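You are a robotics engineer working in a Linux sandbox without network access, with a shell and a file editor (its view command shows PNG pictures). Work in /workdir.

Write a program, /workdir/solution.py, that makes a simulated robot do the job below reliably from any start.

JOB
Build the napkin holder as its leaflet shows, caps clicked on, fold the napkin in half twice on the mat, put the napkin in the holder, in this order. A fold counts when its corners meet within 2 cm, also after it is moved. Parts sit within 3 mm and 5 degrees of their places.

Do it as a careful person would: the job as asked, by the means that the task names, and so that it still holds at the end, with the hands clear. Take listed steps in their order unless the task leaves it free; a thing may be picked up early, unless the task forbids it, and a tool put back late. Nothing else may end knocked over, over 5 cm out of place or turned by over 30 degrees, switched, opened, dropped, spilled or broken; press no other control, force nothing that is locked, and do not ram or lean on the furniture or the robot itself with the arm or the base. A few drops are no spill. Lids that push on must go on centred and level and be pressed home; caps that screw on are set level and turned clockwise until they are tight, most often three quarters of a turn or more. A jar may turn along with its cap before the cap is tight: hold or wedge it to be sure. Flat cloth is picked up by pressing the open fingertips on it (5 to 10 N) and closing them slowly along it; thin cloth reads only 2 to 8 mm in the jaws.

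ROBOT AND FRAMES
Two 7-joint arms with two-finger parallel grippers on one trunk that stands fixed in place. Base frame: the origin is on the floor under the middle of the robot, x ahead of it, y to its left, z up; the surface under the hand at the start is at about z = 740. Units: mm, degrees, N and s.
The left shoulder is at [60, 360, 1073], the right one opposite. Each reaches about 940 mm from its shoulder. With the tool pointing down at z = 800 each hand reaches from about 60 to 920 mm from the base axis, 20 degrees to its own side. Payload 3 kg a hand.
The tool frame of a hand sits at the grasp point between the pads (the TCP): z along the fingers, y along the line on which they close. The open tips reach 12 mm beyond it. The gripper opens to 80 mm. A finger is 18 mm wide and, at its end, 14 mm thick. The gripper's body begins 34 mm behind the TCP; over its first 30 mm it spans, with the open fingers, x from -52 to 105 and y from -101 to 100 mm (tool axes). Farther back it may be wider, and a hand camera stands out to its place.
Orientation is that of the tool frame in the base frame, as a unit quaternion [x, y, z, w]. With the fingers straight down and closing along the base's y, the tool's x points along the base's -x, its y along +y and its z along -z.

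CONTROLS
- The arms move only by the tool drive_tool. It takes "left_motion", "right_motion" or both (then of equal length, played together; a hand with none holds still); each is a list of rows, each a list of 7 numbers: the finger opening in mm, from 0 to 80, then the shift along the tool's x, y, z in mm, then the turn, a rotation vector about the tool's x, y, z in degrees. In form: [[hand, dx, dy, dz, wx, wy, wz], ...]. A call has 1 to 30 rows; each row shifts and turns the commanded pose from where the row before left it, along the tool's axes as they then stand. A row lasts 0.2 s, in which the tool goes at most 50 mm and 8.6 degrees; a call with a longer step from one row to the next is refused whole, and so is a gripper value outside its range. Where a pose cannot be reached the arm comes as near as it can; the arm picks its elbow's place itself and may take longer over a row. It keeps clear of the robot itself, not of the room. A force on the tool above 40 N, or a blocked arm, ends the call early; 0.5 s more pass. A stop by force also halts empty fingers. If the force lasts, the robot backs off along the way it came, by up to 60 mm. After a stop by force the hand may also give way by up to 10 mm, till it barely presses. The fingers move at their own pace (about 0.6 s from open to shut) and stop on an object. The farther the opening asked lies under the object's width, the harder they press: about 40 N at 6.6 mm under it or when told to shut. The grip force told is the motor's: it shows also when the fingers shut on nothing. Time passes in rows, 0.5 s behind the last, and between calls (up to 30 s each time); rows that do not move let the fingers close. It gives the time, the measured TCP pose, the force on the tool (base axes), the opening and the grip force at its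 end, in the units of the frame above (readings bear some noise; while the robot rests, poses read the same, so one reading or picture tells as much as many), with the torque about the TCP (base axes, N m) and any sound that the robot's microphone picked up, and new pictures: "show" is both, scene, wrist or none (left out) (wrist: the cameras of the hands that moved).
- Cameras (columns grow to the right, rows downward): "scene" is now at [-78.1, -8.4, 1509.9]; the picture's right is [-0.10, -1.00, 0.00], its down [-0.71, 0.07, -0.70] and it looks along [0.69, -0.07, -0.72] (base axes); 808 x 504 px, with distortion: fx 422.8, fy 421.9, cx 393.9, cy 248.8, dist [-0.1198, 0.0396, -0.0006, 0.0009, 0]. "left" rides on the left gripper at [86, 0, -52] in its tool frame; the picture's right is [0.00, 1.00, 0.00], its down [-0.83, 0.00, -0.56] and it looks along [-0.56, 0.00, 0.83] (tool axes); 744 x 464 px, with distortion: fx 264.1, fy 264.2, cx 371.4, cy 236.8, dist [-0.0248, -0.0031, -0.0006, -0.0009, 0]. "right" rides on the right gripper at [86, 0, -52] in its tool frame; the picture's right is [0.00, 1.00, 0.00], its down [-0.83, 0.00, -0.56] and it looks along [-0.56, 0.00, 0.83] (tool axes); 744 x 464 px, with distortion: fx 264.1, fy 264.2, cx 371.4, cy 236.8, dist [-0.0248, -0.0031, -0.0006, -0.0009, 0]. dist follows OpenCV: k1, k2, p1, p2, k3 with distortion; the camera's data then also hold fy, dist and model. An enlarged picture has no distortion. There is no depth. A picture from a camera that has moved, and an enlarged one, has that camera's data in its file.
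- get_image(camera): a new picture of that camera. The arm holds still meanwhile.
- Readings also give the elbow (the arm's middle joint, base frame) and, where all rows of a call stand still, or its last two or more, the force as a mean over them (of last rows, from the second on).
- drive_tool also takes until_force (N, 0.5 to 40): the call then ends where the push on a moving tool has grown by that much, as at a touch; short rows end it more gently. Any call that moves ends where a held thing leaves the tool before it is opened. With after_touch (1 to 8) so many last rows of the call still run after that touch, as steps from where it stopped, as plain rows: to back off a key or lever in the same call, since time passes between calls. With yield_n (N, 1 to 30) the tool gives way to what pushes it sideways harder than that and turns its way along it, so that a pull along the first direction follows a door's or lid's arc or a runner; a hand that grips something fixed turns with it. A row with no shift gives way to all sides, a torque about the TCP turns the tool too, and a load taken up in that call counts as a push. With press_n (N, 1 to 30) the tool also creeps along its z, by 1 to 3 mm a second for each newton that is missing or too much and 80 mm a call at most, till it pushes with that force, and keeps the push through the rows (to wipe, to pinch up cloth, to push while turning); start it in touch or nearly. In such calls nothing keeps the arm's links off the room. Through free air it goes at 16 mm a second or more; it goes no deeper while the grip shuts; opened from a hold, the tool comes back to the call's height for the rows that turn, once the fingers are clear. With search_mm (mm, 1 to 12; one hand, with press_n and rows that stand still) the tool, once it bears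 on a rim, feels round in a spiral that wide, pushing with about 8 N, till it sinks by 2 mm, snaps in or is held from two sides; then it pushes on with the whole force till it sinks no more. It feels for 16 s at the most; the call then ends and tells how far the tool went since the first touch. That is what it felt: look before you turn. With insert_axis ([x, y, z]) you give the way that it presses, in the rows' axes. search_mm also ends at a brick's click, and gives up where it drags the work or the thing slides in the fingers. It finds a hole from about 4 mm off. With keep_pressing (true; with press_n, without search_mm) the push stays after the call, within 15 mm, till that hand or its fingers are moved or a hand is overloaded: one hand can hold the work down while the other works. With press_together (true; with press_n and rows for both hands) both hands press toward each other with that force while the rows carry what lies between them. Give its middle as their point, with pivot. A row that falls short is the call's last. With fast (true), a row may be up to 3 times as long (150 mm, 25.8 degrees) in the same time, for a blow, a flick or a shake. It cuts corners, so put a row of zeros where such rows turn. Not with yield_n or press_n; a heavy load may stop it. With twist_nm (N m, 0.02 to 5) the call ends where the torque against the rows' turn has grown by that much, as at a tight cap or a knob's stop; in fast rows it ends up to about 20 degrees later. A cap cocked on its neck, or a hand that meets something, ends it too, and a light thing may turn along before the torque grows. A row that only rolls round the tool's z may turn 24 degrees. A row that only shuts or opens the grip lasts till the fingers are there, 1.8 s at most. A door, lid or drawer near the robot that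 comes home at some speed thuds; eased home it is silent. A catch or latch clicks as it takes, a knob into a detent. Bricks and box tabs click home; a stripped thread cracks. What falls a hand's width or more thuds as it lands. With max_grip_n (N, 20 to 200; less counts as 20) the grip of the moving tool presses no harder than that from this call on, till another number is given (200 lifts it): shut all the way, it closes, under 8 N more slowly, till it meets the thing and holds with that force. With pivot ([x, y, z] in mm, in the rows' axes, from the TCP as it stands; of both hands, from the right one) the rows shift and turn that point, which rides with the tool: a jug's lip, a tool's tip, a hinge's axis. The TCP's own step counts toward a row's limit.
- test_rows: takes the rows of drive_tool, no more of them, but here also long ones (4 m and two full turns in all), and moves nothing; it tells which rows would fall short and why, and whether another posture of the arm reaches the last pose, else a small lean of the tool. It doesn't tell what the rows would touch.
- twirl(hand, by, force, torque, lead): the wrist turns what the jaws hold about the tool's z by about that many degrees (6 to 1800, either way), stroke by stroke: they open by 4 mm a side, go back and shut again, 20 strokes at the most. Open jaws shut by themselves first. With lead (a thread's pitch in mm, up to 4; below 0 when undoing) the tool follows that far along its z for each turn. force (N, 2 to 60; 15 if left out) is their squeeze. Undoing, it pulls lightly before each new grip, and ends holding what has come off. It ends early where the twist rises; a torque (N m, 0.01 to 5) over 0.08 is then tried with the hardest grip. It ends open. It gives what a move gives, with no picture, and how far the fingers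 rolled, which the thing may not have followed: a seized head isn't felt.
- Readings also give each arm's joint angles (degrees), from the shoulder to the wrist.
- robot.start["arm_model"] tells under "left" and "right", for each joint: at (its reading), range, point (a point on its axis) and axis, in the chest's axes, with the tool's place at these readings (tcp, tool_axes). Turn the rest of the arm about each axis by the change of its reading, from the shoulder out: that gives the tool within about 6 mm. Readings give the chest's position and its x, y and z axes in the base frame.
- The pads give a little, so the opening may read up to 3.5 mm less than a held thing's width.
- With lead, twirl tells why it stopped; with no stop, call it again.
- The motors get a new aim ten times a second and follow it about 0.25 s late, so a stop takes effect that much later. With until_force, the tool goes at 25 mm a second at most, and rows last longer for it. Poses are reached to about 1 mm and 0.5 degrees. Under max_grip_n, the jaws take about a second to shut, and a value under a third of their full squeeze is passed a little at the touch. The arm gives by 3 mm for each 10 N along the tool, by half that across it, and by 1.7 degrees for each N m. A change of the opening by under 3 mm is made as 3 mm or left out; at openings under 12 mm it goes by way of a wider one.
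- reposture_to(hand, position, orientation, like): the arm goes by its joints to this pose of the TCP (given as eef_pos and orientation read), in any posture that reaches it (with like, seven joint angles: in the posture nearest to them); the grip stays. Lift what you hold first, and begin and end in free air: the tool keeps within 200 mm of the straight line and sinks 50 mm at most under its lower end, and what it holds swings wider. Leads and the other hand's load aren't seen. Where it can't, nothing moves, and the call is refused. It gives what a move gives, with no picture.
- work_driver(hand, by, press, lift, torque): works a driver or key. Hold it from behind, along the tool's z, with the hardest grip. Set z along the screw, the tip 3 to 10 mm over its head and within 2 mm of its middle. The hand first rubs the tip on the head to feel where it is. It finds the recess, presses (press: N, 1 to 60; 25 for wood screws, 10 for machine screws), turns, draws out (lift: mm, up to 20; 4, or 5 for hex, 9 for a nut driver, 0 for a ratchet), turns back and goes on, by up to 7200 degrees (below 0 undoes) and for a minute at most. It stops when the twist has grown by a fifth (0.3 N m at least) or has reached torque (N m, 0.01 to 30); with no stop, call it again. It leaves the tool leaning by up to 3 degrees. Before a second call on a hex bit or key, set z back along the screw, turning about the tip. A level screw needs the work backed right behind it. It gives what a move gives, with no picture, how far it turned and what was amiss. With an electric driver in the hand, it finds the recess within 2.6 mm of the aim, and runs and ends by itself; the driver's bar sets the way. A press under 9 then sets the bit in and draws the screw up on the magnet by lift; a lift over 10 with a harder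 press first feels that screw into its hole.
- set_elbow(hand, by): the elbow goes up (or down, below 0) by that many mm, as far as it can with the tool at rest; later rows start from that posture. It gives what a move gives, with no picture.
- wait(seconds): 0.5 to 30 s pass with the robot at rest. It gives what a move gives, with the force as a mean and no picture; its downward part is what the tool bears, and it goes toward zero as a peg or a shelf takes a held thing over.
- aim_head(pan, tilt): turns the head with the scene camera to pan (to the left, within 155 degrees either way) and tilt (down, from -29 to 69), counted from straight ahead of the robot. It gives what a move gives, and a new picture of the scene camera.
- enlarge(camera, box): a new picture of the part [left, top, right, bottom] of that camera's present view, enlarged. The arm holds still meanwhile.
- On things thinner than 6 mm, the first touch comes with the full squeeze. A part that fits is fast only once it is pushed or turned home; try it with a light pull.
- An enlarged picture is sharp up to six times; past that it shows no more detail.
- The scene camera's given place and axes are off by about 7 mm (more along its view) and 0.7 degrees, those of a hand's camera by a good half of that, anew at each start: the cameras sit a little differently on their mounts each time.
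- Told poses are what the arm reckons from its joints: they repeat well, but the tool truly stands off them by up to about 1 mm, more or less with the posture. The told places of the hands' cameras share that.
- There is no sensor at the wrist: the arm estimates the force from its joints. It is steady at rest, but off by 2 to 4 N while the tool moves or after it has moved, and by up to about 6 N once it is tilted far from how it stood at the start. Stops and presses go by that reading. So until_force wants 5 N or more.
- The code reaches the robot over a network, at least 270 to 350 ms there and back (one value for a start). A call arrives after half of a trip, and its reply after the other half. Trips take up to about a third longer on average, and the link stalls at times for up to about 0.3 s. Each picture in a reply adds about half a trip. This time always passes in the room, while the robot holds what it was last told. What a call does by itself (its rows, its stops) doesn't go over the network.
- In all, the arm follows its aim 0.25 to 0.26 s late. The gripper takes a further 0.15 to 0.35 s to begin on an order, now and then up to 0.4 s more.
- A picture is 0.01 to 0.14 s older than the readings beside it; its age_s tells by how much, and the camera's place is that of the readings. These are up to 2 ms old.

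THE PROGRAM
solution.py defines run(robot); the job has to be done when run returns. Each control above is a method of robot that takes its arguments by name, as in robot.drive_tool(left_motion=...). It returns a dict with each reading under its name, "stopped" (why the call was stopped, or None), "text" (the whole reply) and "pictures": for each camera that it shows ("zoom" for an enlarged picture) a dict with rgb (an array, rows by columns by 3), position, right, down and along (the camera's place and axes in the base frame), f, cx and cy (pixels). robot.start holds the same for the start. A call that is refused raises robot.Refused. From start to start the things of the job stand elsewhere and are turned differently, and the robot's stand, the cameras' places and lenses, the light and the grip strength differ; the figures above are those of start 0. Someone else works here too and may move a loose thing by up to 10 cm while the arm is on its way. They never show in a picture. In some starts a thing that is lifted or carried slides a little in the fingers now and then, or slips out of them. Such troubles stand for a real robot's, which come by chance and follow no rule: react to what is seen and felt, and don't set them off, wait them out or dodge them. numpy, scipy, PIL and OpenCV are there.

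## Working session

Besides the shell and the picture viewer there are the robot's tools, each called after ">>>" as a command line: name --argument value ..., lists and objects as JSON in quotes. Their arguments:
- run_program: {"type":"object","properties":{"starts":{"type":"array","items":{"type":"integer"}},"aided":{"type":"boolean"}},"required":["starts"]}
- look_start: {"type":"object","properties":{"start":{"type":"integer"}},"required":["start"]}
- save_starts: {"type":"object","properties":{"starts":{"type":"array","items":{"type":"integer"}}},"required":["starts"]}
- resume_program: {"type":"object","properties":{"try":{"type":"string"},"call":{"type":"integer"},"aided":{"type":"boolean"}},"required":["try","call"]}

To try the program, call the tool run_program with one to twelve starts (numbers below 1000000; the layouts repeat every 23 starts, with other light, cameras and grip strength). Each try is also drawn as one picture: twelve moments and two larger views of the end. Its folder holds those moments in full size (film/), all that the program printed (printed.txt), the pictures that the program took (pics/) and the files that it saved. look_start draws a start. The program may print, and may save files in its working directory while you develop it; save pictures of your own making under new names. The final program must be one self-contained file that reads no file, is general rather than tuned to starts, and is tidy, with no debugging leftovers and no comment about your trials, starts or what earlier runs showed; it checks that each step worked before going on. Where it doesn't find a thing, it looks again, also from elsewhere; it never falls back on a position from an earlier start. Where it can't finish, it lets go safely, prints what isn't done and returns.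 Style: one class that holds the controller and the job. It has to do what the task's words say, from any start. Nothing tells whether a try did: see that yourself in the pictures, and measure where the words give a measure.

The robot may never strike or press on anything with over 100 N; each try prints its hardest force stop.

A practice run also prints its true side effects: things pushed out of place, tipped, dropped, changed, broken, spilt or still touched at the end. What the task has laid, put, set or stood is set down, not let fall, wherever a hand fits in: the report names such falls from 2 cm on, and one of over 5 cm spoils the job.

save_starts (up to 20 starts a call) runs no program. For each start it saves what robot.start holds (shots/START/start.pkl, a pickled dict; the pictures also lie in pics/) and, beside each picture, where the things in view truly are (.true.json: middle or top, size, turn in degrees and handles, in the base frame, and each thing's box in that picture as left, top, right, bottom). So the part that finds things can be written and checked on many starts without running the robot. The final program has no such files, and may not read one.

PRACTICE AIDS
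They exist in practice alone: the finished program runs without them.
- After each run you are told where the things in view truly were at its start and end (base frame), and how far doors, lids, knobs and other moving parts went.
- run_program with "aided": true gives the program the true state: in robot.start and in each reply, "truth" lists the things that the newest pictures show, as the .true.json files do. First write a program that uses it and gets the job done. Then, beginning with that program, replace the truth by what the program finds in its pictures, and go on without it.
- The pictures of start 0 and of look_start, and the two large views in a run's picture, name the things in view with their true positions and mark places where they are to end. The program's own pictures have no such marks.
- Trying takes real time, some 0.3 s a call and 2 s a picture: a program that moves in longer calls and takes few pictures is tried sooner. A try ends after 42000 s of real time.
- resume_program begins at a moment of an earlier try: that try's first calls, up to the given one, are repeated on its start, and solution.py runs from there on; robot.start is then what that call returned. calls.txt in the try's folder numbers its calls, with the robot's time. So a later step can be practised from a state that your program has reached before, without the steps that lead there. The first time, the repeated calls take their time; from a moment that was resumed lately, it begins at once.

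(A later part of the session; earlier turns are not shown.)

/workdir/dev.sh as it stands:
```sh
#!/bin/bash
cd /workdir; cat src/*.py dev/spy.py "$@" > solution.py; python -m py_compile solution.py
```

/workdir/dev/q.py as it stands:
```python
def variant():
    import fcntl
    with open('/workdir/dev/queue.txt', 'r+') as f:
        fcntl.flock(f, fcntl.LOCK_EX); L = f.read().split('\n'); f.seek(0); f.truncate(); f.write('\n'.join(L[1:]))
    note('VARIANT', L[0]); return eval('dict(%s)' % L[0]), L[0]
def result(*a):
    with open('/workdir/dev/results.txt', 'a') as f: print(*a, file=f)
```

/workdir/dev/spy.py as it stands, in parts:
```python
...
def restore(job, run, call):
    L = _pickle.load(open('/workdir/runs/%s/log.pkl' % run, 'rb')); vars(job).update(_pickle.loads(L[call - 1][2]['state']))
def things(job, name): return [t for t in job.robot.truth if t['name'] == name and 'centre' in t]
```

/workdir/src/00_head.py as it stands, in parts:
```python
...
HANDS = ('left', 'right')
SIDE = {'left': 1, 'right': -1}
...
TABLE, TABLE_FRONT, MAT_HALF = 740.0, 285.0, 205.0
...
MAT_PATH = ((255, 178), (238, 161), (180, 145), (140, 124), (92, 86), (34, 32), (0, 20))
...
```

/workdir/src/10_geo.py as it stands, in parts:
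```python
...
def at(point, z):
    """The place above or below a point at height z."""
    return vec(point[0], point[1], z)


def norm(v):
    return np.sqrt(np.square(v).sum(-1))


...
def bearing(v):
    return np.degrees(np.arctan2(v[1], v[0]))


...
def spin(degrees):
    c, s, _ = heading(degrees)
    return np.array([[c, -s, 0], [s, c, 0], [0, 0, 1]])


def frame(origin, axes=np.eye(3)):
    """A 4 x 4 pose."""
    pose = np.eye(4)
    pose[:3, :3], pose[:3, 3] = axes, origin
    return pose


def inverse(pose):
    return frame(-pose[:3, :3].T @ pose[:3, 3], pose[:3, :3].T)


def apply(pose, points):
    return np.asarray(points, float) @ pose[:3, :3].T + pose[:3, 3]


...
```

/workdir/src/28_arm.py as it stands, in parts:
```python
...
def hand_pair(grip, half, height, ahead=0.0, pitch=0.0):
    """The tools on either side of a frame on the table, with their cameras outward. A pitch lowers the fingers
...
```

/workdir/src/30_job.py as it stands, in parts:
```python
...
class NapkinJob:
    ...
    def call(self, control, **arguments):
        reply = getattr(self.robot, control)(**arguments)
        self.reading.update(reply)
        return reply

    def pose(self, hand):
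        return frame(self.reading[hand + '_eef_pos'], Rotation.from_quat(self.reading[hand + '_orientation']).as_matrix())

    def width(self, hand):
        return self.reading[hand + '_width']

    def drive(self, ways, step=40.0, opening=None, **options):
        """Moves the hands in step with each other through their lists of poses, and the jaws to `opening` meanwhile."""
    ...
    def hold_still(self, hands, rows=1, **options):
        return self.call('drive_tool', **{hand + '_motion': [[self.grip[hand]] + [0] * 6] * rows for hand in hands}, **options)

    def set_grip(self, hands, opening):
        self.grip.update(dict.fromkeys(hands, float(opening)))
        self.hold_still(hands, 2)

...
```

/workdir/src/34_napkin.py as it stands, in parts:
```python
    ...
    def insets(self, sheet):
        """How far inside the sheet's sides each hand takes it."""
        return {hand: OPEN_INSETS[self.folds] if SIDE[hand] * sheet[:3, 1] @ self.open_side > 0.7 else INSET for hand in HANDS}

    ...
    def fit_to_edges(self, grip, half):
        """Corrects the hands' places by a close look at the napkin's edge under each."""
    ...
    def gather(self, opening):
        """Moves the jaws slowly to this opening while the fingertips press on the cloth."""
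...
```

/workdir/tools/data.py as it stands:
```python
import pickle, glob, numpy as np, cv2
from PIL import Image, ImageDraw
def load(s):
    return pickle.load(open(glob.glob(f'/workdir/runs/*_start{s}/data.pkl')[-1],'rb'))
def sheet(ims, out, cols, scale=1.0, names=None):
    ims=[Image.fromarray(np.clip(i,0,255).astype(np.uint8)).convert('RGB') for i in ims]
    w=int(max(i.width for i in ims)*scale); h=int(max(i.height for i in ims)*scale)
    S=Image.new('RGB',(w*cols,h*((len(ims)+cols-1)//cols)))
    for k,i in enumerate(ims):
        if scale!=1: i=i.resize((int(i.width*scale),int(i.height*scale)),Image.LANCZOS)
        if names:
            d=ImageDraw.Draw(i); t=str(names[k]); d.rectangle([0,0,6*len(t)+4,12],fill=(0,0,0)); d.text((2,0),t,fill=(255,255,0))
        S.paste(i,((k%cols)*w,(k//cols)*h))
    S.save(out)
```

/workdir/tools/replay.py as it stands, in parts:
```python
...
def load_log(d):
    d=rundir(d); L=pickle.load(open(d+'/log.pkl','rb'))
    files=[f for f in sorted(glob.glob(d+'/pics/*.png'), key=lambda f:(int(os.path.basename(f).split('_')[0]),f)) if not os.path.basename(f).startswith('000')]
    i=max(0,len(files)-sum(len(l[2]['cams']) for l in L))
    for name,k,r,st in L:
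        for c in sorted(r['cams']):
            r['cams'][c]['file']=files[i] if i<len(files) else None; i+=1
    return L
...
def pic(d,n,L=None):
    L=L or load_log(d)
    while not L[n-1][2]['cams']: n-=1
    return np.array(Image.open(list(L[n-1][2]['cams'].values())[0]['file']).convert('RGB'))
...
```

>>> resume_program --try "runs/150_start69" --call 71 --aided true

```text
start 69: the program ran to its end; ended at 262 s after 59 calls; force stops 0; side effects: none; picture: runs/162_start69/film.png
truly, at the start (base frame, mm): holder middle [559.0, -224.0, 768.0], turned -90.0 degrees; snowflake panel middle [542.0, -397.0, 764.0], turned -5.0 degrees; lettered panel middle [539.0, -433.0, 764.0], turned -5.0 degrees; snowflake panel middle [536.0, -469.0, 764.0], turned -5.0 degrees; lettered panel middle [533.0, -505.0, 764.0], turned -5.0 degrees; snow cap middle [799.0, -343.0, 750.0], turned -120.0 degrees; snow cap middle [808.0, -161.0, 750.0], turned -72.0 degrees; snow cap middle [744.0, -294.0, 750.0], turned -70.0 degrees; snow cap middle [723.0, -126.0, 750.0], turned 54.0 degrees; napkin middle [725.0, 180.0, 741.0], its own corners [[540.0, 328.0, 741.0], [576.0, -4.0, 741.0], [910.0, 40.0, 741.0], [874.0, 356.0, 741.0]], 98% lying open; mat top [710.0, 110.0, 740.0], turned 90.0 degrees; holder top [559.0, -224.0, 748.0], turned 90.0 degrees; panel rest middle [537.0, -451.0, 748.0], turned -95.0 degrees; long snowflake arm middle [585.0, -622.0, 746.0], turned -3.0 degrees
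truly, at the end (base frame, mm): holder middle [559.0, -224.0, 768.0], turned -90.0 degrees; snowflake panel middle [542.0, -397.0, 764.0], turned -5.0 degrees; lettered panel middle [539.0, -433.0, 764.0], turned -5.0 degrees; snowflake panel middle [536.0, -469.0, 764.0], turned -5.0 degrees; lettered panel middle [533.0, -505.0, 764.0], turned -5.0 degrees; snow cap middle [799.0, -343.0, 750.0], turned -120.0 degrees; snow cap middle [744.0, -294.0, 750.0], turned -70.0 degrees; napkin middle [501.0, 232.0, 743.0], its own corners [[597.0, 305.0, 741.0], [582.0, 297.0, 741.0], [591.0, 288.0, 741.0], [594.0, 301.0, 741.0]], 27% lying open; mat top [710.0, 110.0, 740.0], turned 90.0 degrees; holder top [559.0, -224.0, 748.0], turned 90.0 degrees; star ornament pack middle [550.0, 610.0, 778.0], turned -90.0 degrees
calls 59 time 261
```

```bash
cd /workdir && cat dev/results.txt; : > dev/results.txt; cat > tools/en.py <<'E'
from replay import *
ims=[];names=[]
for a in sys.argv[2:]:
    for d in sorted(glob.glob('/workdir/runs/%s_*'%a)):
        L=load_log(d)
        for n,l in enumerate(L,1):
            if l[0]=='enlarge':
                im=pic(d,n,L); ims.append(cv2.resize(im,(360,250),interpolation=cv2.INTER_AREA)); names.append('%s:%d'%(d[14:17],n))
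sheet(ims,'/workdir/v/a.png',int(sys.argv[1]),1,names)
E
cd tools; python en.py 4 160 161 162
```

```text
s='75',do='P:50 g:16 x I:12:17 z u:16 j:2 x' 
     [169,-169,-168,163] [150,-152,-150,145] [152,-153,-151,147] w4.4/4.0 H[165,164,166,163] lay [151,140,147,146] [81,83,80,78] e11 rel [151,140,147,146] e11 top16 swept [131,124,130,128] e7 top13
s='75',do='P:50 g:18 x I:12:25 P:40 g:14 z u:17 j:2 x' 
     [169,-169,-168,163] [151,-153,-151,146] [139,-145,-143,134] w12.0/12.0 H[148,164,204,204] lay [138,127,139,183] [83,55,-58,-49] e141 rel [140,129,145,189] e142 top39 swept [127,123,134,176] e141 top41
s='69',do='W:17:50:24 x W:55:50:30 x W:93:50:30 x W:131:50:30 x I:12:17:50 z P:44 g:14 z u:17 j:2 x' 
     [168,-169,-166,163] [166,-165,-164,160] [160,-160,-158,156] [152,-150,-148,146] [140,-139,-138,136] [131,-121,-122,126] w5.3/5.0 H[149,141,148,145] lay [136,118,128,129] [83,74,67,80] e20 rel [136,118,128,130] e20 top16 swept [127,112,121,124] e18 top16
```

View /workdir/v/a.png

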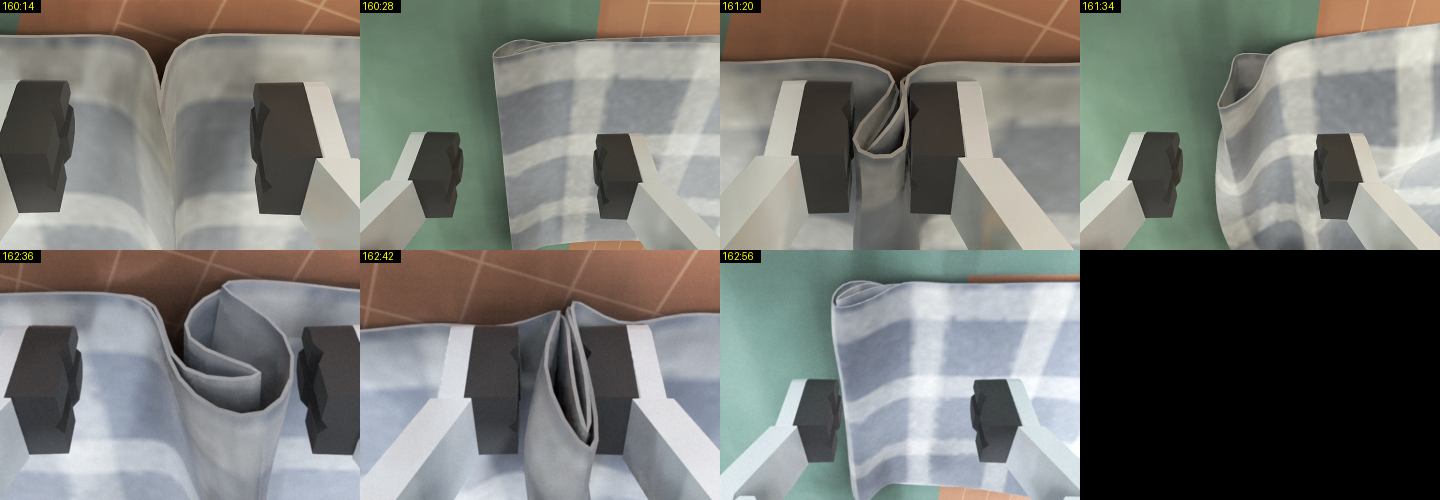

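```bash
cd /workdir && cat > dev/queue.txt <<'E'
s='74',do='P:50 g:16 x I:12:17 z u:16 j:2 x',sweep=0
s='71',do='P:50 g:16 x I:12:17 z u:16 j:2 x',sweep=0
s='70',do='P:50 g:16 x I:12:17 z u:16 j:2 x',sweep=0
s='69',do='W:17:50:34 W:58:50:38 x I:10:17:50 z P:50 g:24 x I:12:17:36 z u:16 j:2 x',sweep=0
s='74',do='W:17:50:34 W:58:50:38 x I:10:17:50 z P:50 g:24 x I:12:17:36 z u:16 j:2 x',sweep=0
E
```

```text
(no output)
```

>>> resume_program --try "runs/150_start74" --call 59 --aided true

```text
start 74: the program ran to its end; ended at 206 s after 28 calls; force stops 0; side effects: none; picture: runs/163_start74/film.png
truly, at the start (base frame, mm): holder middle [647.0, -97.0, 768.0], turned -84.0 degrees; snowflake panel middle [649.0, -290.0, 764.0], turned -9.0 degrees; lettered panel middle [643.0, -326.0, 764.0], turned -9.0 degrees; snowflake panel middle [638.0, -361.0, 764.0], turned -9.0 degrees; lettered panel middle [632.0, -397.0, 764.0], turned -9.0 degrees; snow cap middle [814.0, -24.0, 750.0], turned -109.0 degrees; snow cap middle [816.0, 42.0, 750.0], turned -106.0 degrees; snow cap middle [813.0, -125.0, 750.0], turned -93.0 degrees; snow cap middle [798.0, -356.0, 750.0], turned 149.0 degrees; napkin middle [652.0, 278.0, 741.0], its own corners [[496.0, 456.0, 741.0], [472.0, 123.0, 741.0], [808.0, 105.0, 741.0], [831.0, 424.0, 741.0]], 98% lying open; mat top [710.0, 260.0, 740.0], turned 90.0 degrees; holder top [647.0, -97.0, 748.0], turned 96.0 degrees; panel rest middle [640.0, -344.0, 748.0], turned -99.0 degrees; long snowflake arm middle [585.0, -472.0, 746.0], turned -3.0 degrees
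truly, at the end (base frame, mm): holder middle [647.0, -97.0, 768.0], turned -84.0 degrees; snowflake panel middle [649.0, -290.0, 764.0], turned -9.0 degrees; lettered panel middle [643.0, -326.0, 764.0], turned -9.0 degrees; snowflake panel middle [638.0, -361.0, 764.0], turned -9.0 degrees; lettered panel middle [632.0, -397.0, 764.0], turned -9.0 degrees; snow cap middle [816.0, 42.0, 750.0], turned -106.0 degrees; napkin middle [538.0, 236.0, 743.0], its own corners [[622.0, 316.0, 742.0], [602.0, 324.0, 741.0], [617.0, 315.0, 741.0], [617.0, 313.0, 742.0]], 28% lying open; mat top [710.0, 260.0, 740.0], turned 90.0 degrees; holder top [647.0, -97.0, 748.0], turned 96.0 degrees
calls 28 time 204
```

>>> resume_program --try "runs/150_start71" --call 60 --aided true

```text
start 71: the program ran to its end; ended at 192 s after 28 calls; force stops 0; side effects: none; picture: runs/164_start71/film.png
truly, at the start (base frame, mm): holder middle [652.0, -169.0, 768.0], turned -93.0 degrees; snowflake panel middle [558.0, -382.0, 764.0], turned 32.0 degrees; lettered panel middle [577.0, -412.0, 764.0], turned 32.0 degrees; snowflake panel middle [596.0, -442.0, 764.0], turned 32.0 degrees; lettered panel middle [616.0, -473.0, 764.0], turned 32.0 degrees; snow cap middle [818.0, -60.0, 750.0], turned 67.0 degrees; snow cap middle [816.0, -185.0, 750.0], turned -79.0 degrees; snow cap middle [755.0, -360.0, 750.0], turned 159.0 degrees; snow cap middle [797.0, -477.0, 750.0], turned 21.0 degrees; napkin middle [695.0, 201.0, 741.0], its own corners [[529.0, 369.0, 741.0], [525.0, 36.0, 741.0], [861.0, 38.0, 741.0], [864.0, 357.0, 741.0]], 98% lying open; mat top [710.0, 160.0, 740.0], turned 90.0 degrees; holder top [652.0, -169.0, 748.0], turned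 87.0 degrees; panel rest middle [587.0, -427.0, 748.0], turned -58.0 degrees; long snowflake arm middle [585.0, -572.0, 746.0], turned -3.0 degrees; long snowflake arm middle [585.0, -638.0, 746.0], turned 1.0 degrees
truly, at the end (base frame, mm): holder middle [652.0, -169.0, 768.0], turned -93.0 degrees; snowflake panel middle [558.0, -382.0, 764.0], turned 32.0 degrees; lettered panel middle [577.0, -412.0, 764.0], turned 32.0 degrees; snowflake panel middle [596.0, -442.0, 764.0], turned 32.0 degrees; lettered panel middle [616.0, -473.0, 764.0], turned 32.0 degrees; snow cap middle [818.0, -60.0, 750.0], turned 67.0 degrees; snow cap middle [755.0, -360.0, 750.0], turned 159.0 degrees; napkin middle [542.0, 236.0, 743.0], its own corners [[623.0, 319.0, 743.0], [608.0, 323.0, 741.0], [618.0, 320.0, 741.0], [617.0, 317.0, 742.0]], 26% lying open; mat top [710.0, 160.0, 740.0], turned 90.0 degrees; holder top [652.0, -169.0, 748.0], turned 87.0 degrees; star ornament pack middle [550.0, 660.0, 778.0], turned -90.0 degrees; snowflake ornament pack middle [650.0, 660.0, 778.0], turned -84.0 degrees
calls 28 time 191
```

>>> resume_program --try "runs/150_start70" --call 78 --aided true

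```text
start 70: the program ran to its end; ended at 244 s after 28 calls; force stops 0; side effects: none; picture: runs/165_start70/film.png
truly, at the start (base frame, mm): holder middle [623.0, 5.0, 768.0], turned -85.0 degrees; snowflake panel middle [591.0, -191.0, 764.0], turned -7.0 degrees; lettered panel middle [587.0, -227.0, 764.0], turned -7.0 degrees; snowflake panel middle [582.0, -263.0, 764.0], turned -7.0 degrees; lettered panel middle [578.0, -299.0, 764.0], turned -7.0 degrees; snow cap middle [791.0, -140.0, 750.0], turned -171.0 degrees; snow cap middle [801.0, 12.0, 750.0], turned -178.0 degrees; snow cap middle [788.0, -36.0, 750.0], turned -100.0 degrees; snow cap middle [792.0, -245.0, 750.0], turned 100.0 degrees; napkin middle [692.0, 365.0, 741.0], its own corners [[490.0, 489.0, 741.0], [567.0, 164.0, 741.0], [893.0, 248.0, 741.0], [818.0, 558.0, 741.0]], 98% lying open; mat top [710.0, 360.0, 740.0], turned 90.0 degrees; holder top [623.0, 5.0, 748.0], turned 95.0 degrees; panel rest middle [584.0, -245.0, 748.0], turned -97.0 degrees; long snowflake arm middle [585.0, -372.0, 746.0], turned -3.0 degrees; long snowflake arm middle [585.0, -438.0, 746.0], turned 1.0 degrees; long snowflake arm middle [735.0, -372.0, 746.0], turned 3.0 degrees
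truly, at the end (base frame, mm): holder middle [623.0, 5.0, 768.0], turned -85.0 degrees; snowflake panel middle [591.0, -191.0, 764.0], turned -7.0 degrees; lettered panel middle [587.0, -227.0, 764.0], turned -7.0 degrees; snowflake panel middle [582.0, -263.0, 764.0], turned -7.0 degrees; lettered panel middle [578.0, -299.0, 764.0], turned -7.0 degrees; snow cap middle [801.0, 12.0, 750.0], turned -178.0 degrees; snow cap middle [788.0, -36.0, 750.0], turned -100.0 degrees; snow cap middle [792.0, -245.0, 750.0], turned 100.0 degrees; napkin middle [538.0, 235.0, 743.0], its own corners [[623.0, 156.0, 742.0], [619.0, 158.0, 741.0], [611.0, 154.0, 741.0], [616.0, 155.0, 744.0]], 27% lying open; mat top [710.0, 360.0, 740.0], turned 90.0 degrees; holder top [623.0, 5.0, 748.0], turned 95.0 degrees; panel rest middle [584.0, -245.0, 748.0], turned -97.0 degrees
calls 28 time 243
```

>>> resume_program --try "runs/150_start69" --call 71 --aided true

```text
start 69: the program ran to its end; ended at 235 s after 45 calls; force stops 0; side effects: none; picture: runs/166_start69/film.png
truly, at the start (base frame, mm): holder middle [559.0, -224.0, 768.0], turned -90.0 degrees; snowflake panel middle [542.0, -397.0, 764.0], turned -5.0 degrees; lettered panel middle [539.0, -433.0, 764.0], turned -5.0 degrees; snowflake panel middle [536.0, -469.0, 764.0], turned -5.0 degrees; lettered panel middle [533.0, -505.0, 764.0], turned -5.0 degrees; snow cap middle [799.0, -343.0, 750.0], turned -120.0 degrees; snow cap middle [808.0, -161.0, 750.0], turned -72.0 degrees; snow cap middle [744.0, -294.0, 750.0], turned -70.0 degrees; snow cap middle [723.0, -126.0, 750.0], turned 54.0 degrees; napkin middle [725.0, 180.0, 741.0], its own corners [[540.0, 328.0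, 741.0], [576.0, -4.0, 741.0], [910.0, 40.0, 741.0], [874.0, 356.0, 741.0]], 98% lying open; mat top [710.0, 110.0, 740.0], turned 90.0 degrees; holder top [559.0, -224.0, 748.0], turned 90.0 degrees; panel rest middle [537.0, -451.0, 748.0], turned -95.0 degrees; long snowflake arm middle [585.0, -622.0, 746.0], turned -3.0 degrees
truly, at the end (base frame, mm): holder middle [559.0, -224.0, 768.0], turned -90.0 degrees; snowflake panel middle [542.0, -397.0, 764.0], turned -5.0 degrees; lettered panel middle [539.0, -433.0, 764.0], turned -5.0 degrees; snowflake panel middle [536.0, -469.0, 764.0], turned -5.0 degrees; lettered panel middle [533.0, -505.0, 764.0], turned -5.0 degrees; snow cap middle [744.0, -294.0, 750.0], turned -70.0 degrees; snow cap middle [723.0, -126.0, 750.0], turned 54.0 degrees; napkin middle [527.0, 236.0, 743.0], its own corners [[604.0, 318.0, 742.0], [603.0, 311.0, 741.0], [616.0, 303.0, 741.0], [616.0, 305.0, 742.0]], 26% lying open; mat top [710.0, 110.0, 740.0], turned 90.0 degrees; holder top [559.0, -224.0, 748.0], turned 90.0 degrees; star ornament pack middle [550.0, 610.0, 778.0], turned -90.0 degrees; penguin ornament pack middle [750.0, 610.0, 778.0], turned -87.0 degrees
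calls 45 time 234
```

>>> resume_program --try "runs/150_start74" --call 59 --aided true

```text
start 74: the program ran to its end; ended at 232 s after 45 calls; force stops 0; side effects: none; picture: runs/167_start74/film.png
truly, at the start (base frame, mm): holder middle [647.0, -97.0, 768.0], turned -84.0 degrees; snowflake panel middle [649.0, -290.0, 764.0], turned -9.0 degrees; lettered panel middle [643.0, -326.0, 764.0], turned -9.0 degrees; snowflake panel middle [638.0, -361.0, 764.0], turned -9.0 degrees; lettered panel middle [632.0, -397.0, 764.0], turned -9.0 degrees; snow cap middle [814.0, -24.0, 750.0], turned -109.0 degrees; snow cap middle [816.0, 42.0, 750.0], turned -106.0 degrees; snow cap middle [813.0, -125.0, 750.0], turned -93.0 degrees; snow cap middle [798.0, -356.0, 750.0], turned 149.0 degrees; napkin middle [652.0, 278.0, 741.0], its own corners [[496.0, 456.0, 741.0], [472.0, 123.0, 741.0], [808.0, 105.0, 741.0], [831.0, 424.0, 741.0]], 98% lying open; mat top [710.0, 260.0, 740.0], turned 90.0 degrees; holder top [647.0, -97.0, 748.0], turned 96.0 degrees; panel rest middle [640.0, -344.0, 748.0], turned -99.0 degrees; long snowflake arm middle [585.0, -472.0, 746.0], turned -3.0 degrees
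truly, at the end (base frame, mm): holder middle [647.0, -97.0, 768.0], turned -84.0 degrees; snowflake panel middle [649.0, -290.0, 764.0], turned -9.0 degrees; lettered panel middle [643.0, -326.0, 764.0], turned -9.0 degrees; snowflake panel middle [638.0, -361.0, 764.0], turned -9.0 degrees; lettered panel middle [632.0, -397.0, 764.0], turned -9.0 degrees; snow cap middle [816.0, 42.0, 750.0], turned -106.0 degrees; napkin middle [523.0, 237.0, 742.0], its own corners [[606.0, 318.0, 743.0], [599.0, 317.0, 741.0], [603.0, 315.0, 741.0], [600.0, 315.0, 742.0]], 27% lying open; mat top [710.0, 260.0, 740.0], turned 90.0 degrees; holder top [647.0, -97.0, 748.0], turned 96.0 degrees
calls 45 time 231
```

```bash
cd /workdir && cat dev/results.txt; : > dev/results.txt; cd tools; python en.py 4 163 164 165 166 167
```

```text
s='74',do='P:50 g:16 x I:12:17 z u:16 j:2 x',sweep=0 
     [169,-168,-168,163] [153,-150,-148,147] [154,-140,-143,148] w8.6/3.0 H[165,153,167,164] lay [153,133,148,148] [82,90,81,79] e21 rel [152,132,147,147] e21 top17
s='71',do='P:50 g:16 x I:12:17 z u:16 j:2 x',sweep=0 
     [169,-168,-169,163] [152,-152,-152,147] [152,-152,-152,147] w4.4/2.3 H[165,166,167,164] lay [153,138,148,147] [80,86,82,80] e16 rel [153,138,148,147] e15 top25
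s='70',do='P:50 g:16 x I:12:17 z u:16 j:2 x',sweep=0 
     [169,-167,-165,163] [153,-149,-147,148] [151,-153,-152,145] w3.8/4.1 H[168,168,164,159] lay [152,149,140,146] [-79,-77,-81,-80] e12 rel [153,149,141,146] e12 top16
s='69',do='W:17:50:34 W:58:50:38 x I:10:17:50 z P:50 g:24 x I:12:17:36 z u:16 j:2 x',sweep=0 
     [168,-169,-166,163] [167,-164,-162,162] [156,-151,-151,153] [135,-135,-143,141] w3.4/3.6 H[150,153,168,165] lay [135,134,146,146] [84,77,68,70] e19 rel [134,133,146,146] e19 top26
s='74',do='W:17:50:34 W:58:50:38 x I:10:17:50 z P:50 g:24 x I:12:17:36 z u:16 j:2 x',sweep=0 
     [169,-168,-167,164] [165,-163,-163,159] [153,-151,-150,147] [135,-134,-135,130] w5.0/4.0 H[150,150,150,147] lay [136,128,133,130] [83,82,80,80] e8 rel [136,129,133,130] e7 top15
```

View /workdir/v/a.png

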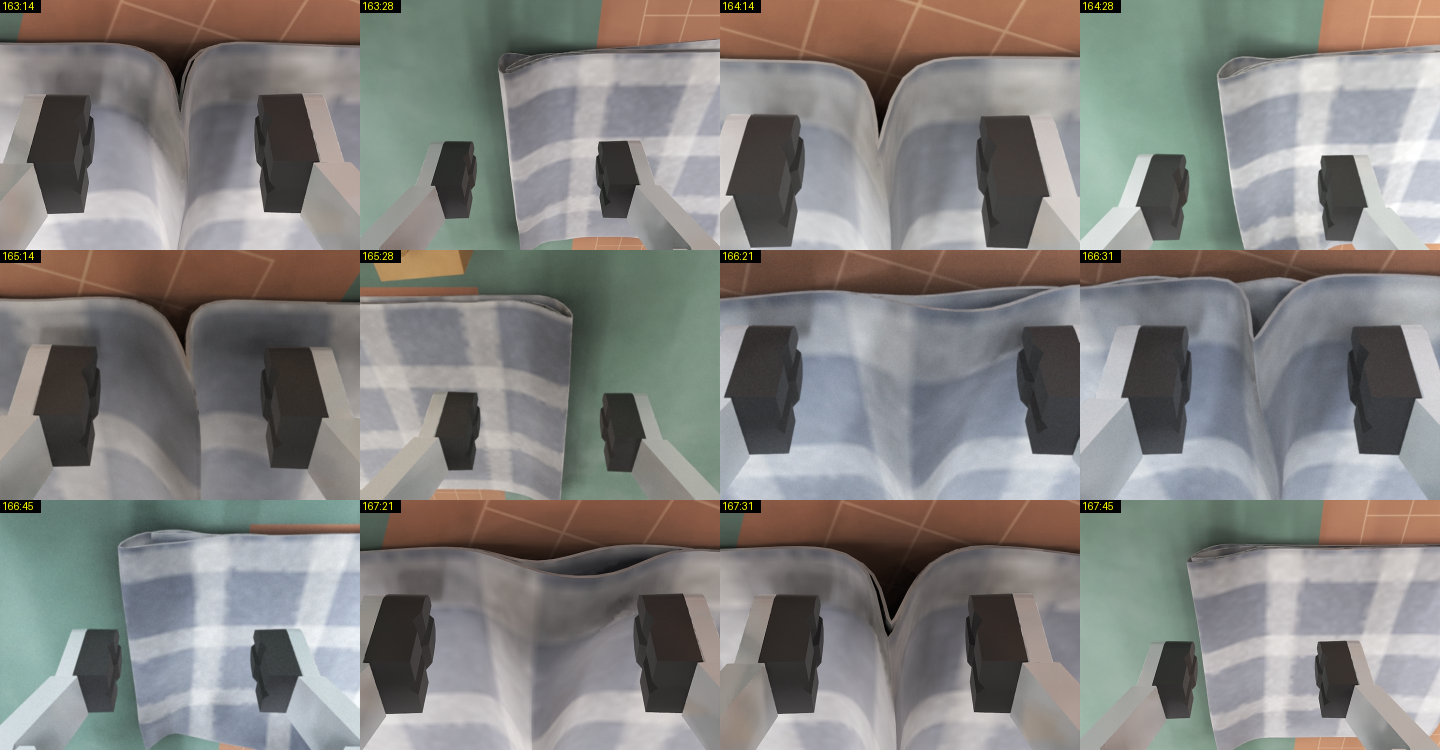

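```bash
cd /workdir && for a in 161_start75:19:26 153_start70:20:26 163_start74:15:21 167_start74:32:38; do IFS=: read s a b <<< $a; echo == $s; sed -n "/^#$a /,/^#$b /p" runs/$s/spy.txt | grep -v camera= | cut -c1-200; done
```

```text
== 161_start75
#19 main>gather press_n=7 keep_pressing=True l [535.4, 281.2, 754.4] w12.4 F[-2, 1, 6] r [583.3, 159.9, 753.7] w14.8 F[-3, 0, 8]
#21 main>pair  l [533.3, 282.0, 755.0] w12.0 F[-1, -1, 2] r [581.0, 158.7, 754.1] w14.8 F[0, 1, 2]
#22 main>set_grip  l [533.4, 282.0, 755.1] w12.0 F[-1, -1, 1] r [581.1, 158.1, 753.9] w12.0 F[0, 2, 4]
#24 main>pair  l [534.7, 282.6, 944.5] w12.0 F[0, 2, -1] r [581.7, 159.7, 944.7] w2.4 F[0, 1, 0]
#25 _run_code>main  l [534.7, 282.6, 944.5] w12.0 F[0, 2, -1] r [581.7, 159.8, 944.4] w2.8 F[0, 1, 0]
== 153_start70
#20 main>gather press_n=7 keep_pressing=True l [489.0, 328.3, 754.1] w12.8 F[-2, 0, 6] r [538.6, 185.3, 754.2] w2.3 F[-1, 1, 7]
#23 main>pair  l [488.2, 328.7, 942.3] w10.3 F[0, -1, -2] r [537.8, 184.7, 939.6] w2.3 F[1, -1, -1]
#24 _run_code>main  l [488.3, 328.4, 942.5] w10.3 F[0, -1, -2] r [537.7, 184.7, 939.5] w2.3 F[1, -1, -2]
#26 main>pair  l [725.3, 311.9, 919.2] w10.3 F[1, -2, 0] r [724.6, 157.6, 918.3] w2.3 F[-2, 1, 0]
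== 163_start74
#15 main>pair  l [540.2, 272.5, 755.6] w40.3 F[-2, 1, 2] r [591.1, 145.4, 756.0] w39.9 F[0, 0, 1]
#16 main>set_grip  l [541.1, 272.3, 758.1] w8.6 F[-2, 1, 6] r [590.7, 145.7, 756.4] w3.0 F[0, 0, 1]
#18 main>pair  l [539.3, 272.1, 942.5] w4.3 F[0, -2, 0] r [591.5, 145.0, 944.7] w4.0 F[1, 2, 0]
#19 _run_code>main  l [539.2, 272.3, 943.0] w4.3 F[0, -2, 0] r [592.1, 145.4, 945.7] w4.0 F[1, 3, -1]
#21 main>pair  l [724.6, 303.6, 917.7] w4.3 F[-1, 0, 1] r [725.4, 165.4, 917.6] w4.0 F[0, 1, 1]
== 167_start74
#32 main>pair  l [539.7, 272.6, 756.2] w35.6 F[0, 1, 0] r [591.8, 145.1, 755.7] w35.6 F[1, 0, 1]
#33 main>set_grip  l [539.7, 272.6, 756.4] w5.0 F[0, 1, 0] r [591.9, 145.0, 755.7] w4.0 F[0, -2, 1]
#35 main>pair  l [540.4, 271.7, 945.1] w5.0 F[0, 1, 3] r [590.7, 144.5, 945.3] w4.0 F[0, -1, 0]
#36 _run_code>main  l [540.5, 271.9, 944.9] w5.0 F[0, 0, 3] r [590.8, 144.5, 945.1] w4.0 F[0, -1, 0]
#38 main>pair  l [725.1, 304.3, 918.6] w5.0 F[-3, 1, 3] r [724.9, 166.5, 918.4] w4.0 F[2, 1, 0]
```

```bash
cd /workdir && cat > dev/y3.py <<'E'
ST = {'70': ('150_start70', 78), '75': ('150_start75', 73), '69a': ('148_start69', 63), '70a': ('148_start70', 64), '74': ('150_start74', 59), '76': ('150_start76', 74), '71': ('150_start71', 60), '69': ('150_start69', 71)}
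I = lambda a: str(np.round(a).astype(int).tolist()).replace(' ', '')
def corners(job, g=np.eye(4)):
    job.call('get_image', camera='left'); t = things(job, 'napkin')[0]; job.top = t['top_z'] - TABLE; job.out = apply(inverse(g), np.array(t['corners'], float)); return apply(inverse(g), np.array(t['own_corners'], float))
def spread(Z): return max(norm(a - b) for a in Z for b in Z)
def pair(job, g, half, path, step=12, **k):
    job.drive({h: [hand_pair(g, half, z, a, *p)[h] for a, z, *p in path] for h in HANDS}, step=step, **k)
G = frame((480, 200, TABLE))
def rep(job, out, tag):
    Z = corners(job, G); out += [tag, I(Z[:, 0]), I(Z[:, 1] - Z[:, 1].mean()), 'e%d' % spread(Z), 'top%d' % job.top]
def lay(job, out, grip, half, fh, p, rel):
    out.append('w%.1f/%.1f' % (job.width('left'), job.width('right')))
    pair(job, grip, half, [(0, 110), (0, 205)], 15); job.hold_still(HANDS, 5); out.append('H' + I(job.pose(fh)[2, 3] - corners(job)[:, 2]))
    pair(job, G, half, [(255, 205), MAT_PATH[0]], 18); job.hold_still(HANDS, 3); pair(job, G, half, [(a, z + 0.1 * p * (z < 25), -p * (z < 100)) for a, z in MAT_PATH[1:]])
    job.set_grip(HANDS, 46 - p)
    if rel: pair(job, G, half, [(-rel, 19 + 0.1 * p, -p)], 5)
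    pair(job, G, half, [(-rel, 46, -p), (-rel, 46, 0)]); rep(job, out, 'rel')
    job.call('enlarge', camera=fh, box=[262, 220, 482, 370])
def take(job, out, fh, op=50, c=12, z0=25, z1=18, z2=None, p=18, fi=2, ci=17, mid=12):
    Z = corners(job, G); a, b = sorted(sorted(job.out, key=lambda c: c[0])[:2], key=lambda c: c[1]); s = SIDE[fh]
    B = b if s > 0 else a; yaw = bearing(Z.mean(0) - B); half = (166 - ci - fi) / 2
    g = G @ frame(at(B, 0), spin(yaw)) @ frame((c, -s * (fi + half), 0)); job.grip = dict.fromkeys(HANDS, float(op))
    shot = lambda: job.call('enlarge', camera=fh, box=[282, 265, 462, 395])
    pair(job, g, half, [(0, 50, -p), (0, z0 + 3, -p)], 12); pair(job, g, half, [(0, z0, -p)], 5); shot()
    pair(job, g, half, [(0, z1 + 0.01, -p), (0.01, z1, -p)], max(abs(z1 - z0), 0.02) / 8, opening=mid); shot()
    if z2: pair(job, g, half, [(0, z2, -p)], 3)
    job.set_grip(HANDS, 2); return g, half
def main(job):
    v, name = variant(); restore(job, *ST[v['s']]); out = [name, '\n    ']
    try:
        globals()['OPEN_INSETS'] = (17, v.get('ins', -3), 2)
        l, r = (job.pose(h)[:3, 3] for h in HANDS); grip = frame(at((l + r) / 2, TABLE), spin(bearing(l - r) - 90)); half = norm((l - r)[:2]) / 2
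        job.grip = dict.fromkeys(HANDS, 50.0); grip, half = job.fit_to_edges(grip, half); fh, inset = min(job.insets(grip).items(), key=lambda p: p[1])
        pair(job, grip, half, [(0, 21)], 8); pair(job, grip, half, [(0, 16)], 5); job.hold_still(HANDS, 4, press_n=7, keep_pressing=True); job.gather(16)
        pair(job, grip, half, [(0, 24)], 8); job.set_grip(HANDS, 30); d = (12 - inset) / 2; grip = grip @ frame((0, -SIDE[fh] * d, 0)); half -= d
        pair(job, grip, half, [(0, 22)], 8); pair(job, grip, half, [(0, v.get('z', 18))], 4); job.call('enlarge', camera=fh, box=[282, 265, 462, 395])
        job.call('drive_tool', **{h + '_motion': [[w] + [0] * 6 for w in (24, 18, 12, 2, 2, 2)] for h in HANDS}); job.grip = dict.fromkeys(HANDS, 2.0)
        lay(job, out, grip, half, fh, v.get('p', 0), v.get('rel', 0))
        for t in v['t']:
            out += ['\n       take']; g, half = take(job, out, fh, **t); lay(job, out, g, half, fh, v.get('p', 0), v.get('rel', 0))
    finally: result(*out)
E
./dev.sh dev/q.py dev/y3.py
cat > dev/queue.txt <<'E'
s='74',t=[{},dict(p=0,z0=14,z1=24,z2=19,c=10,op=40)]
s='71',p=22,t=[{},dict(p=10,z0=19,z1=24,z2=19,c=10,op=50)]
s='75',rel=40,t=[dict(p=18,z0=25,z1=25,z2=19),{}]
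E
```

```text
(no output)
```

>>> resume_program --try "runs/150_start74" --call 59 --aided true

```text
start 74: the program ran to its end; ended at 271 s after 58 calls; force stops 0; side effects: none; picture: runs/168_start74/film.png
truly, at the start (base frame, mm): holder middle [647.0, -97.0, 768.0], turned -84.0 degrees; snowflake panel middle [649.0, -290.0, 764.0], turned -9.0 degrees; lettered panel middle [643.0, -326.0, 764.0], turned -9.0 degrees; snowflake panel middle [638.0, -361.0, 764.0], turned -9.0 degrees; lettered panel middle [632.0, -397.0, 764.0], turned -9.0 degrees; snow cap middle [814.0, -24.0, 750.0], turned -109.0 degrees; snow cap middle [816.0, 42.0, 750.0], turned -106.0 degrees; snow cap middle [813.0, -125.0, 750.0], turned -93.0 degrees; snow cap middle [798.0, -356.0, 750.0], turned 149.0 degrees; napkin middle [652.0, 278.0, 741.0], its own corners [[496.0, 456.0, 741.0], [472.0, 123.0, 741.0], [808.0, 105.0, 741.0], [831.0, 424.0, 741.0]], 98% lying open; mat top [710.0, 260.0, 740.0], turned 90.0 degrees; holder top [647.0, -97.0, 748.0], turned 96.0 degrees; panel rest middle [640.0, -344.0, 748.0], turned -99.0 degrees; long snowflake arm middle [585.0, -472.0, 746.0], turned -3.0 degrees
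truly, at the end (base frame, mm): holder middle [647.0, -97.0, 768.0], turned -84.0 degrees; snowflake panel middle [649.0, -290.0, 764.0], turned -9.0 degrees; lettered panel middle [643.0, -326.0, 764.0], turned -9.0 degrees; snowflake panel middle [638.0, -361.0, 764.0], turned -9.0 degrees; lettered panel middle [632.0, -397.0, 764.0], turned -9.0 degrees; snow cap middle [816.0, 42.0, 750.0], turned -106.0 degrees; snow cap middle [798.0, -356.0, 750.0], turned 149.0 degrees; napkin middle [552.0, 196.0, 742.0], its own corners [[634.0, 276.0, 743.0], [626.0, 278.0, 741.0], [631.0, 277.0, 741.0], [629.0, 273.0, 742.0]], 27% lying open; mat top [710.0, 260.0, 740.0], turned 90.0 degrees; holder top [647.0, -97.0, 748.0], turned 96.0 degrees
calls 58 time 270
```

>>> resume_program --try "runs/150_start71" --call 60 --aided true

```text
start 71: the program ran to its end; ended at 262 s after 58 calls; force stops 0; side effects: none; picture: runs/169_start71/film.png
truly, at the start (base frame, mm): holder middle [652.0, -169.0, 768.0], turned -93.0 degrees; snowflake panel middle [558.0, -382.0, 764.0], turned 32.0 degrees; lettered panel middle [577.0, -412.0, 764.0], turned 32.0 degrees; snowflake panel middle [596.0, -442.0, 764.0], turned 32.0 degrees; lettered panel middle [616.0, -473.0, 764.0], turned 32.0 degrees; snow cap middle [818.0, -60.0, 750.0], turned 67.0 degrees; snow cap middle [816.0, -185.0, 750.0], turned -79.0 degrees; snow cap middle [755.0, -360.0, 750.0], turned 159.0 degrees; snow cap middle [797.0, -477.0, 750.0], turned 21.0 degrees; napkin middle [695.0, 201.0, 741.0], its own corners [[529.0, 369.0, 741.0], [525.0, 36.0, 741.0], [861.0, 38.0, 741.0], [864.0, 357.0, 741.0]], 98% lying open; mat top [710.0, 160.0, 740.0], turned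 90.0 degrees; holder top [652.0, -169.0, 748.0], turned 87.0 degrees; panel rest middle [587.0, -427.0, 748.0], turned -58.0 degrees; long snowflake arm middle [585.0, -572.0, 746.0], turned -3.0 degrees; long snowflake arm middle [585.0, -638.0, 746.0], turned 1.0 degrees
truly, at the end (base frame, mm): holder middle [652.0, -169.0, 768.0], turned -93.0 degrees; snowflake panel middle [558.0, -382.0, 764.0], turned 32.0 degrees; lettered panel middle [577.0, -412.0, 764.0], turned 32.0 degrees; snowflake panel middle [596.0, -442.0, 764.0], turned 32.0 degrees; lettered panel middle [616.0, -473.0, 764.0], turned 32.0 degrees; snow cap middle [818.0, -60.0, 750.0], turned 67.0 degrees; snow cap middle [755.0, -360.0, 750.0], turned 159.0 degrees; napkin middle [557.0, 195.0, 743.0], its own corners [[641.0, 273.0, 743.0], [631.0, 267.0, 741.0], [640.0, 273.0, 741.0], [638.0, 269.0, 742.0]], 25% lying open; mat top [710.0, 160.0, 740.0], turned 90.0 degrees; holder top [652.0, -169.0, 748.0], turned 87.0 degrees; star ornament pack middle [550.0, 660.0, 778.0], turned -90.0 degrees; snowflake ornament pack middle [650.0, 660.0, 778.0], turned -84.0 degrees
calls 58 time 260
```

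>>> resume_program --try "runs/150_start75" --call 73 --aided true

```text
start 75: the program ran to its end; ended at 433 s after 74 calls; force stops 0; side effects: none; picture: runs/170_start75/film.png
truly, at the start (base frame, mm): holder middle [620.0, -95.0, 768.0], turned -79.0 degrees; snowflake panel middle [640.0, -294.0, 764.0], turned 8.0 degrees; lettered panel middle [645.0, -330.0, 764.0], turned 8.0 degrees; snowflake panel middle [650.0, -365.0, 764.0], turned 8.0 degrees; lettered panel middle [655.0, -401.0, 764.0], turned 8.0 degrees; snow cap middle [802.0, 19.0, 750.0], turned 141.0 degrees; snow cap middle [805.0, -55.0, 750.0], turned -75.0 degrees; snow cap middle [803.0, -266.0, 750.0], turned 5.0 degrees; snow cap middle [802.0, -130.0, 750.0], turned -2.0 degrees; napkin middle [712.0, 324.0, 741.0], its own corners [[501.0, 430.0, 741.0], [603.0, 114.0, 741.0], [921.0, 223.0, 741.0], [823.0, 526.0, 741.0]], 98% lying open; mat top [710.0, 260.0, 740.0], turned 90.0 degrees; holder top [620.0, -95.0, 748.0], turned 101.0 degrees; panel rest middle [647.0, -347.0, 748.0], turned -82.0 degrees; long snowflake arm middle [585.0, -472.0, 746.0], turned -3.0 degrees; long snowflake arm middle [585.0, -538.0, 746.0], turned 1.0 degrees; long snowflake arm middle [735.0, -472.0, 746.0], turned 3.0 degrees
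truly, at the end (base frame, mm): holder middle [620.0, -95.0, 768.0], turned -79.0 degrees; snowflake panel middle [640.0, -294.0, 764.0], turned 8.0 degrees; lettered panel middle [645.0, -330.0, 764.0], turned 8.0 degrees; snowflake panel middle [650.0, -365.0, 764.0], turned 8.0 degrees; lettered panel middle [655.0, -401.0, 764.0], turned 8.0 degrees; snow cap middle [802.0, 19.0, 750.0], turned 141.0 degrees; snow cap middle [803.0, -266.0, 750.0], turned 5.0 degrees; napkin middle [533.0, 196.0, 742.0], its own corners [[615.0, 277.0, 743.0], [609.0, 277.0, 741.0], [614.0, 275.0, 741.0], [612.0, 273.0, 742.0]], 27% lying open; mat top [710.0, 260.0, 740.0], turned 90.0 degrees
calls 74 time 432
```

```bash
cd /workdir && cat dev/results.txt; : > dev/results.txt; cd tools; sed -i 's/(360,250)/(300,210)/' en.py; python en.py 4 168 169 170
```

```text
s='74',t=[{},dict(p=0,z0=14,z1=24,z2=19,c=10,op=40)] 
     w4.6/4.0 H[166,165,169,166] rel [153,138,146,147] [-2,6,0,-4] e16 top16 
       take w4.0/4.0 H[165,167,169,165] rel [153,145,150,148] [0,2,0,-2] e8 top16 
       take w4.3/4.0 H[167,170,171,167] rel [154,146,151,149] [0,2,1,-3] e8 top15
s='71',p=22,t=[{},dict(p=10,z0=19,z1=24,z2=19,c=10,op=50)] 
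     w4.4/2.3 H[165,166,166,164] rel [158,150,156,153] [7,-7,-5,6] e16 top26 
       take w3.9/2.6 H[165,169,170,165] rel [158,154,158,154] [9,-11,0,3] e20 top23 
       take w2.3/6.2 H[171,173,174,169] rel [161,151,160,158] [2,-4,2,-2] e11 top23
s='75',rel=40,t=[dict(p=18,z0=25,z1=25,z2=19),{}] 
     w4.4/4.0 H[166,164,168,165] rel [136,128,135,133] [1,4,-1,-3] e9 top13 
       take w4.4/4.0 H[166,169,171,167] rel [136,130,136,134] [1,2,-1,-2] e6 top15 
       take w4.4/4.0 H[166,168,170,166] rel [135,129,134,132] [2,2,0,-2] e6 top15
```

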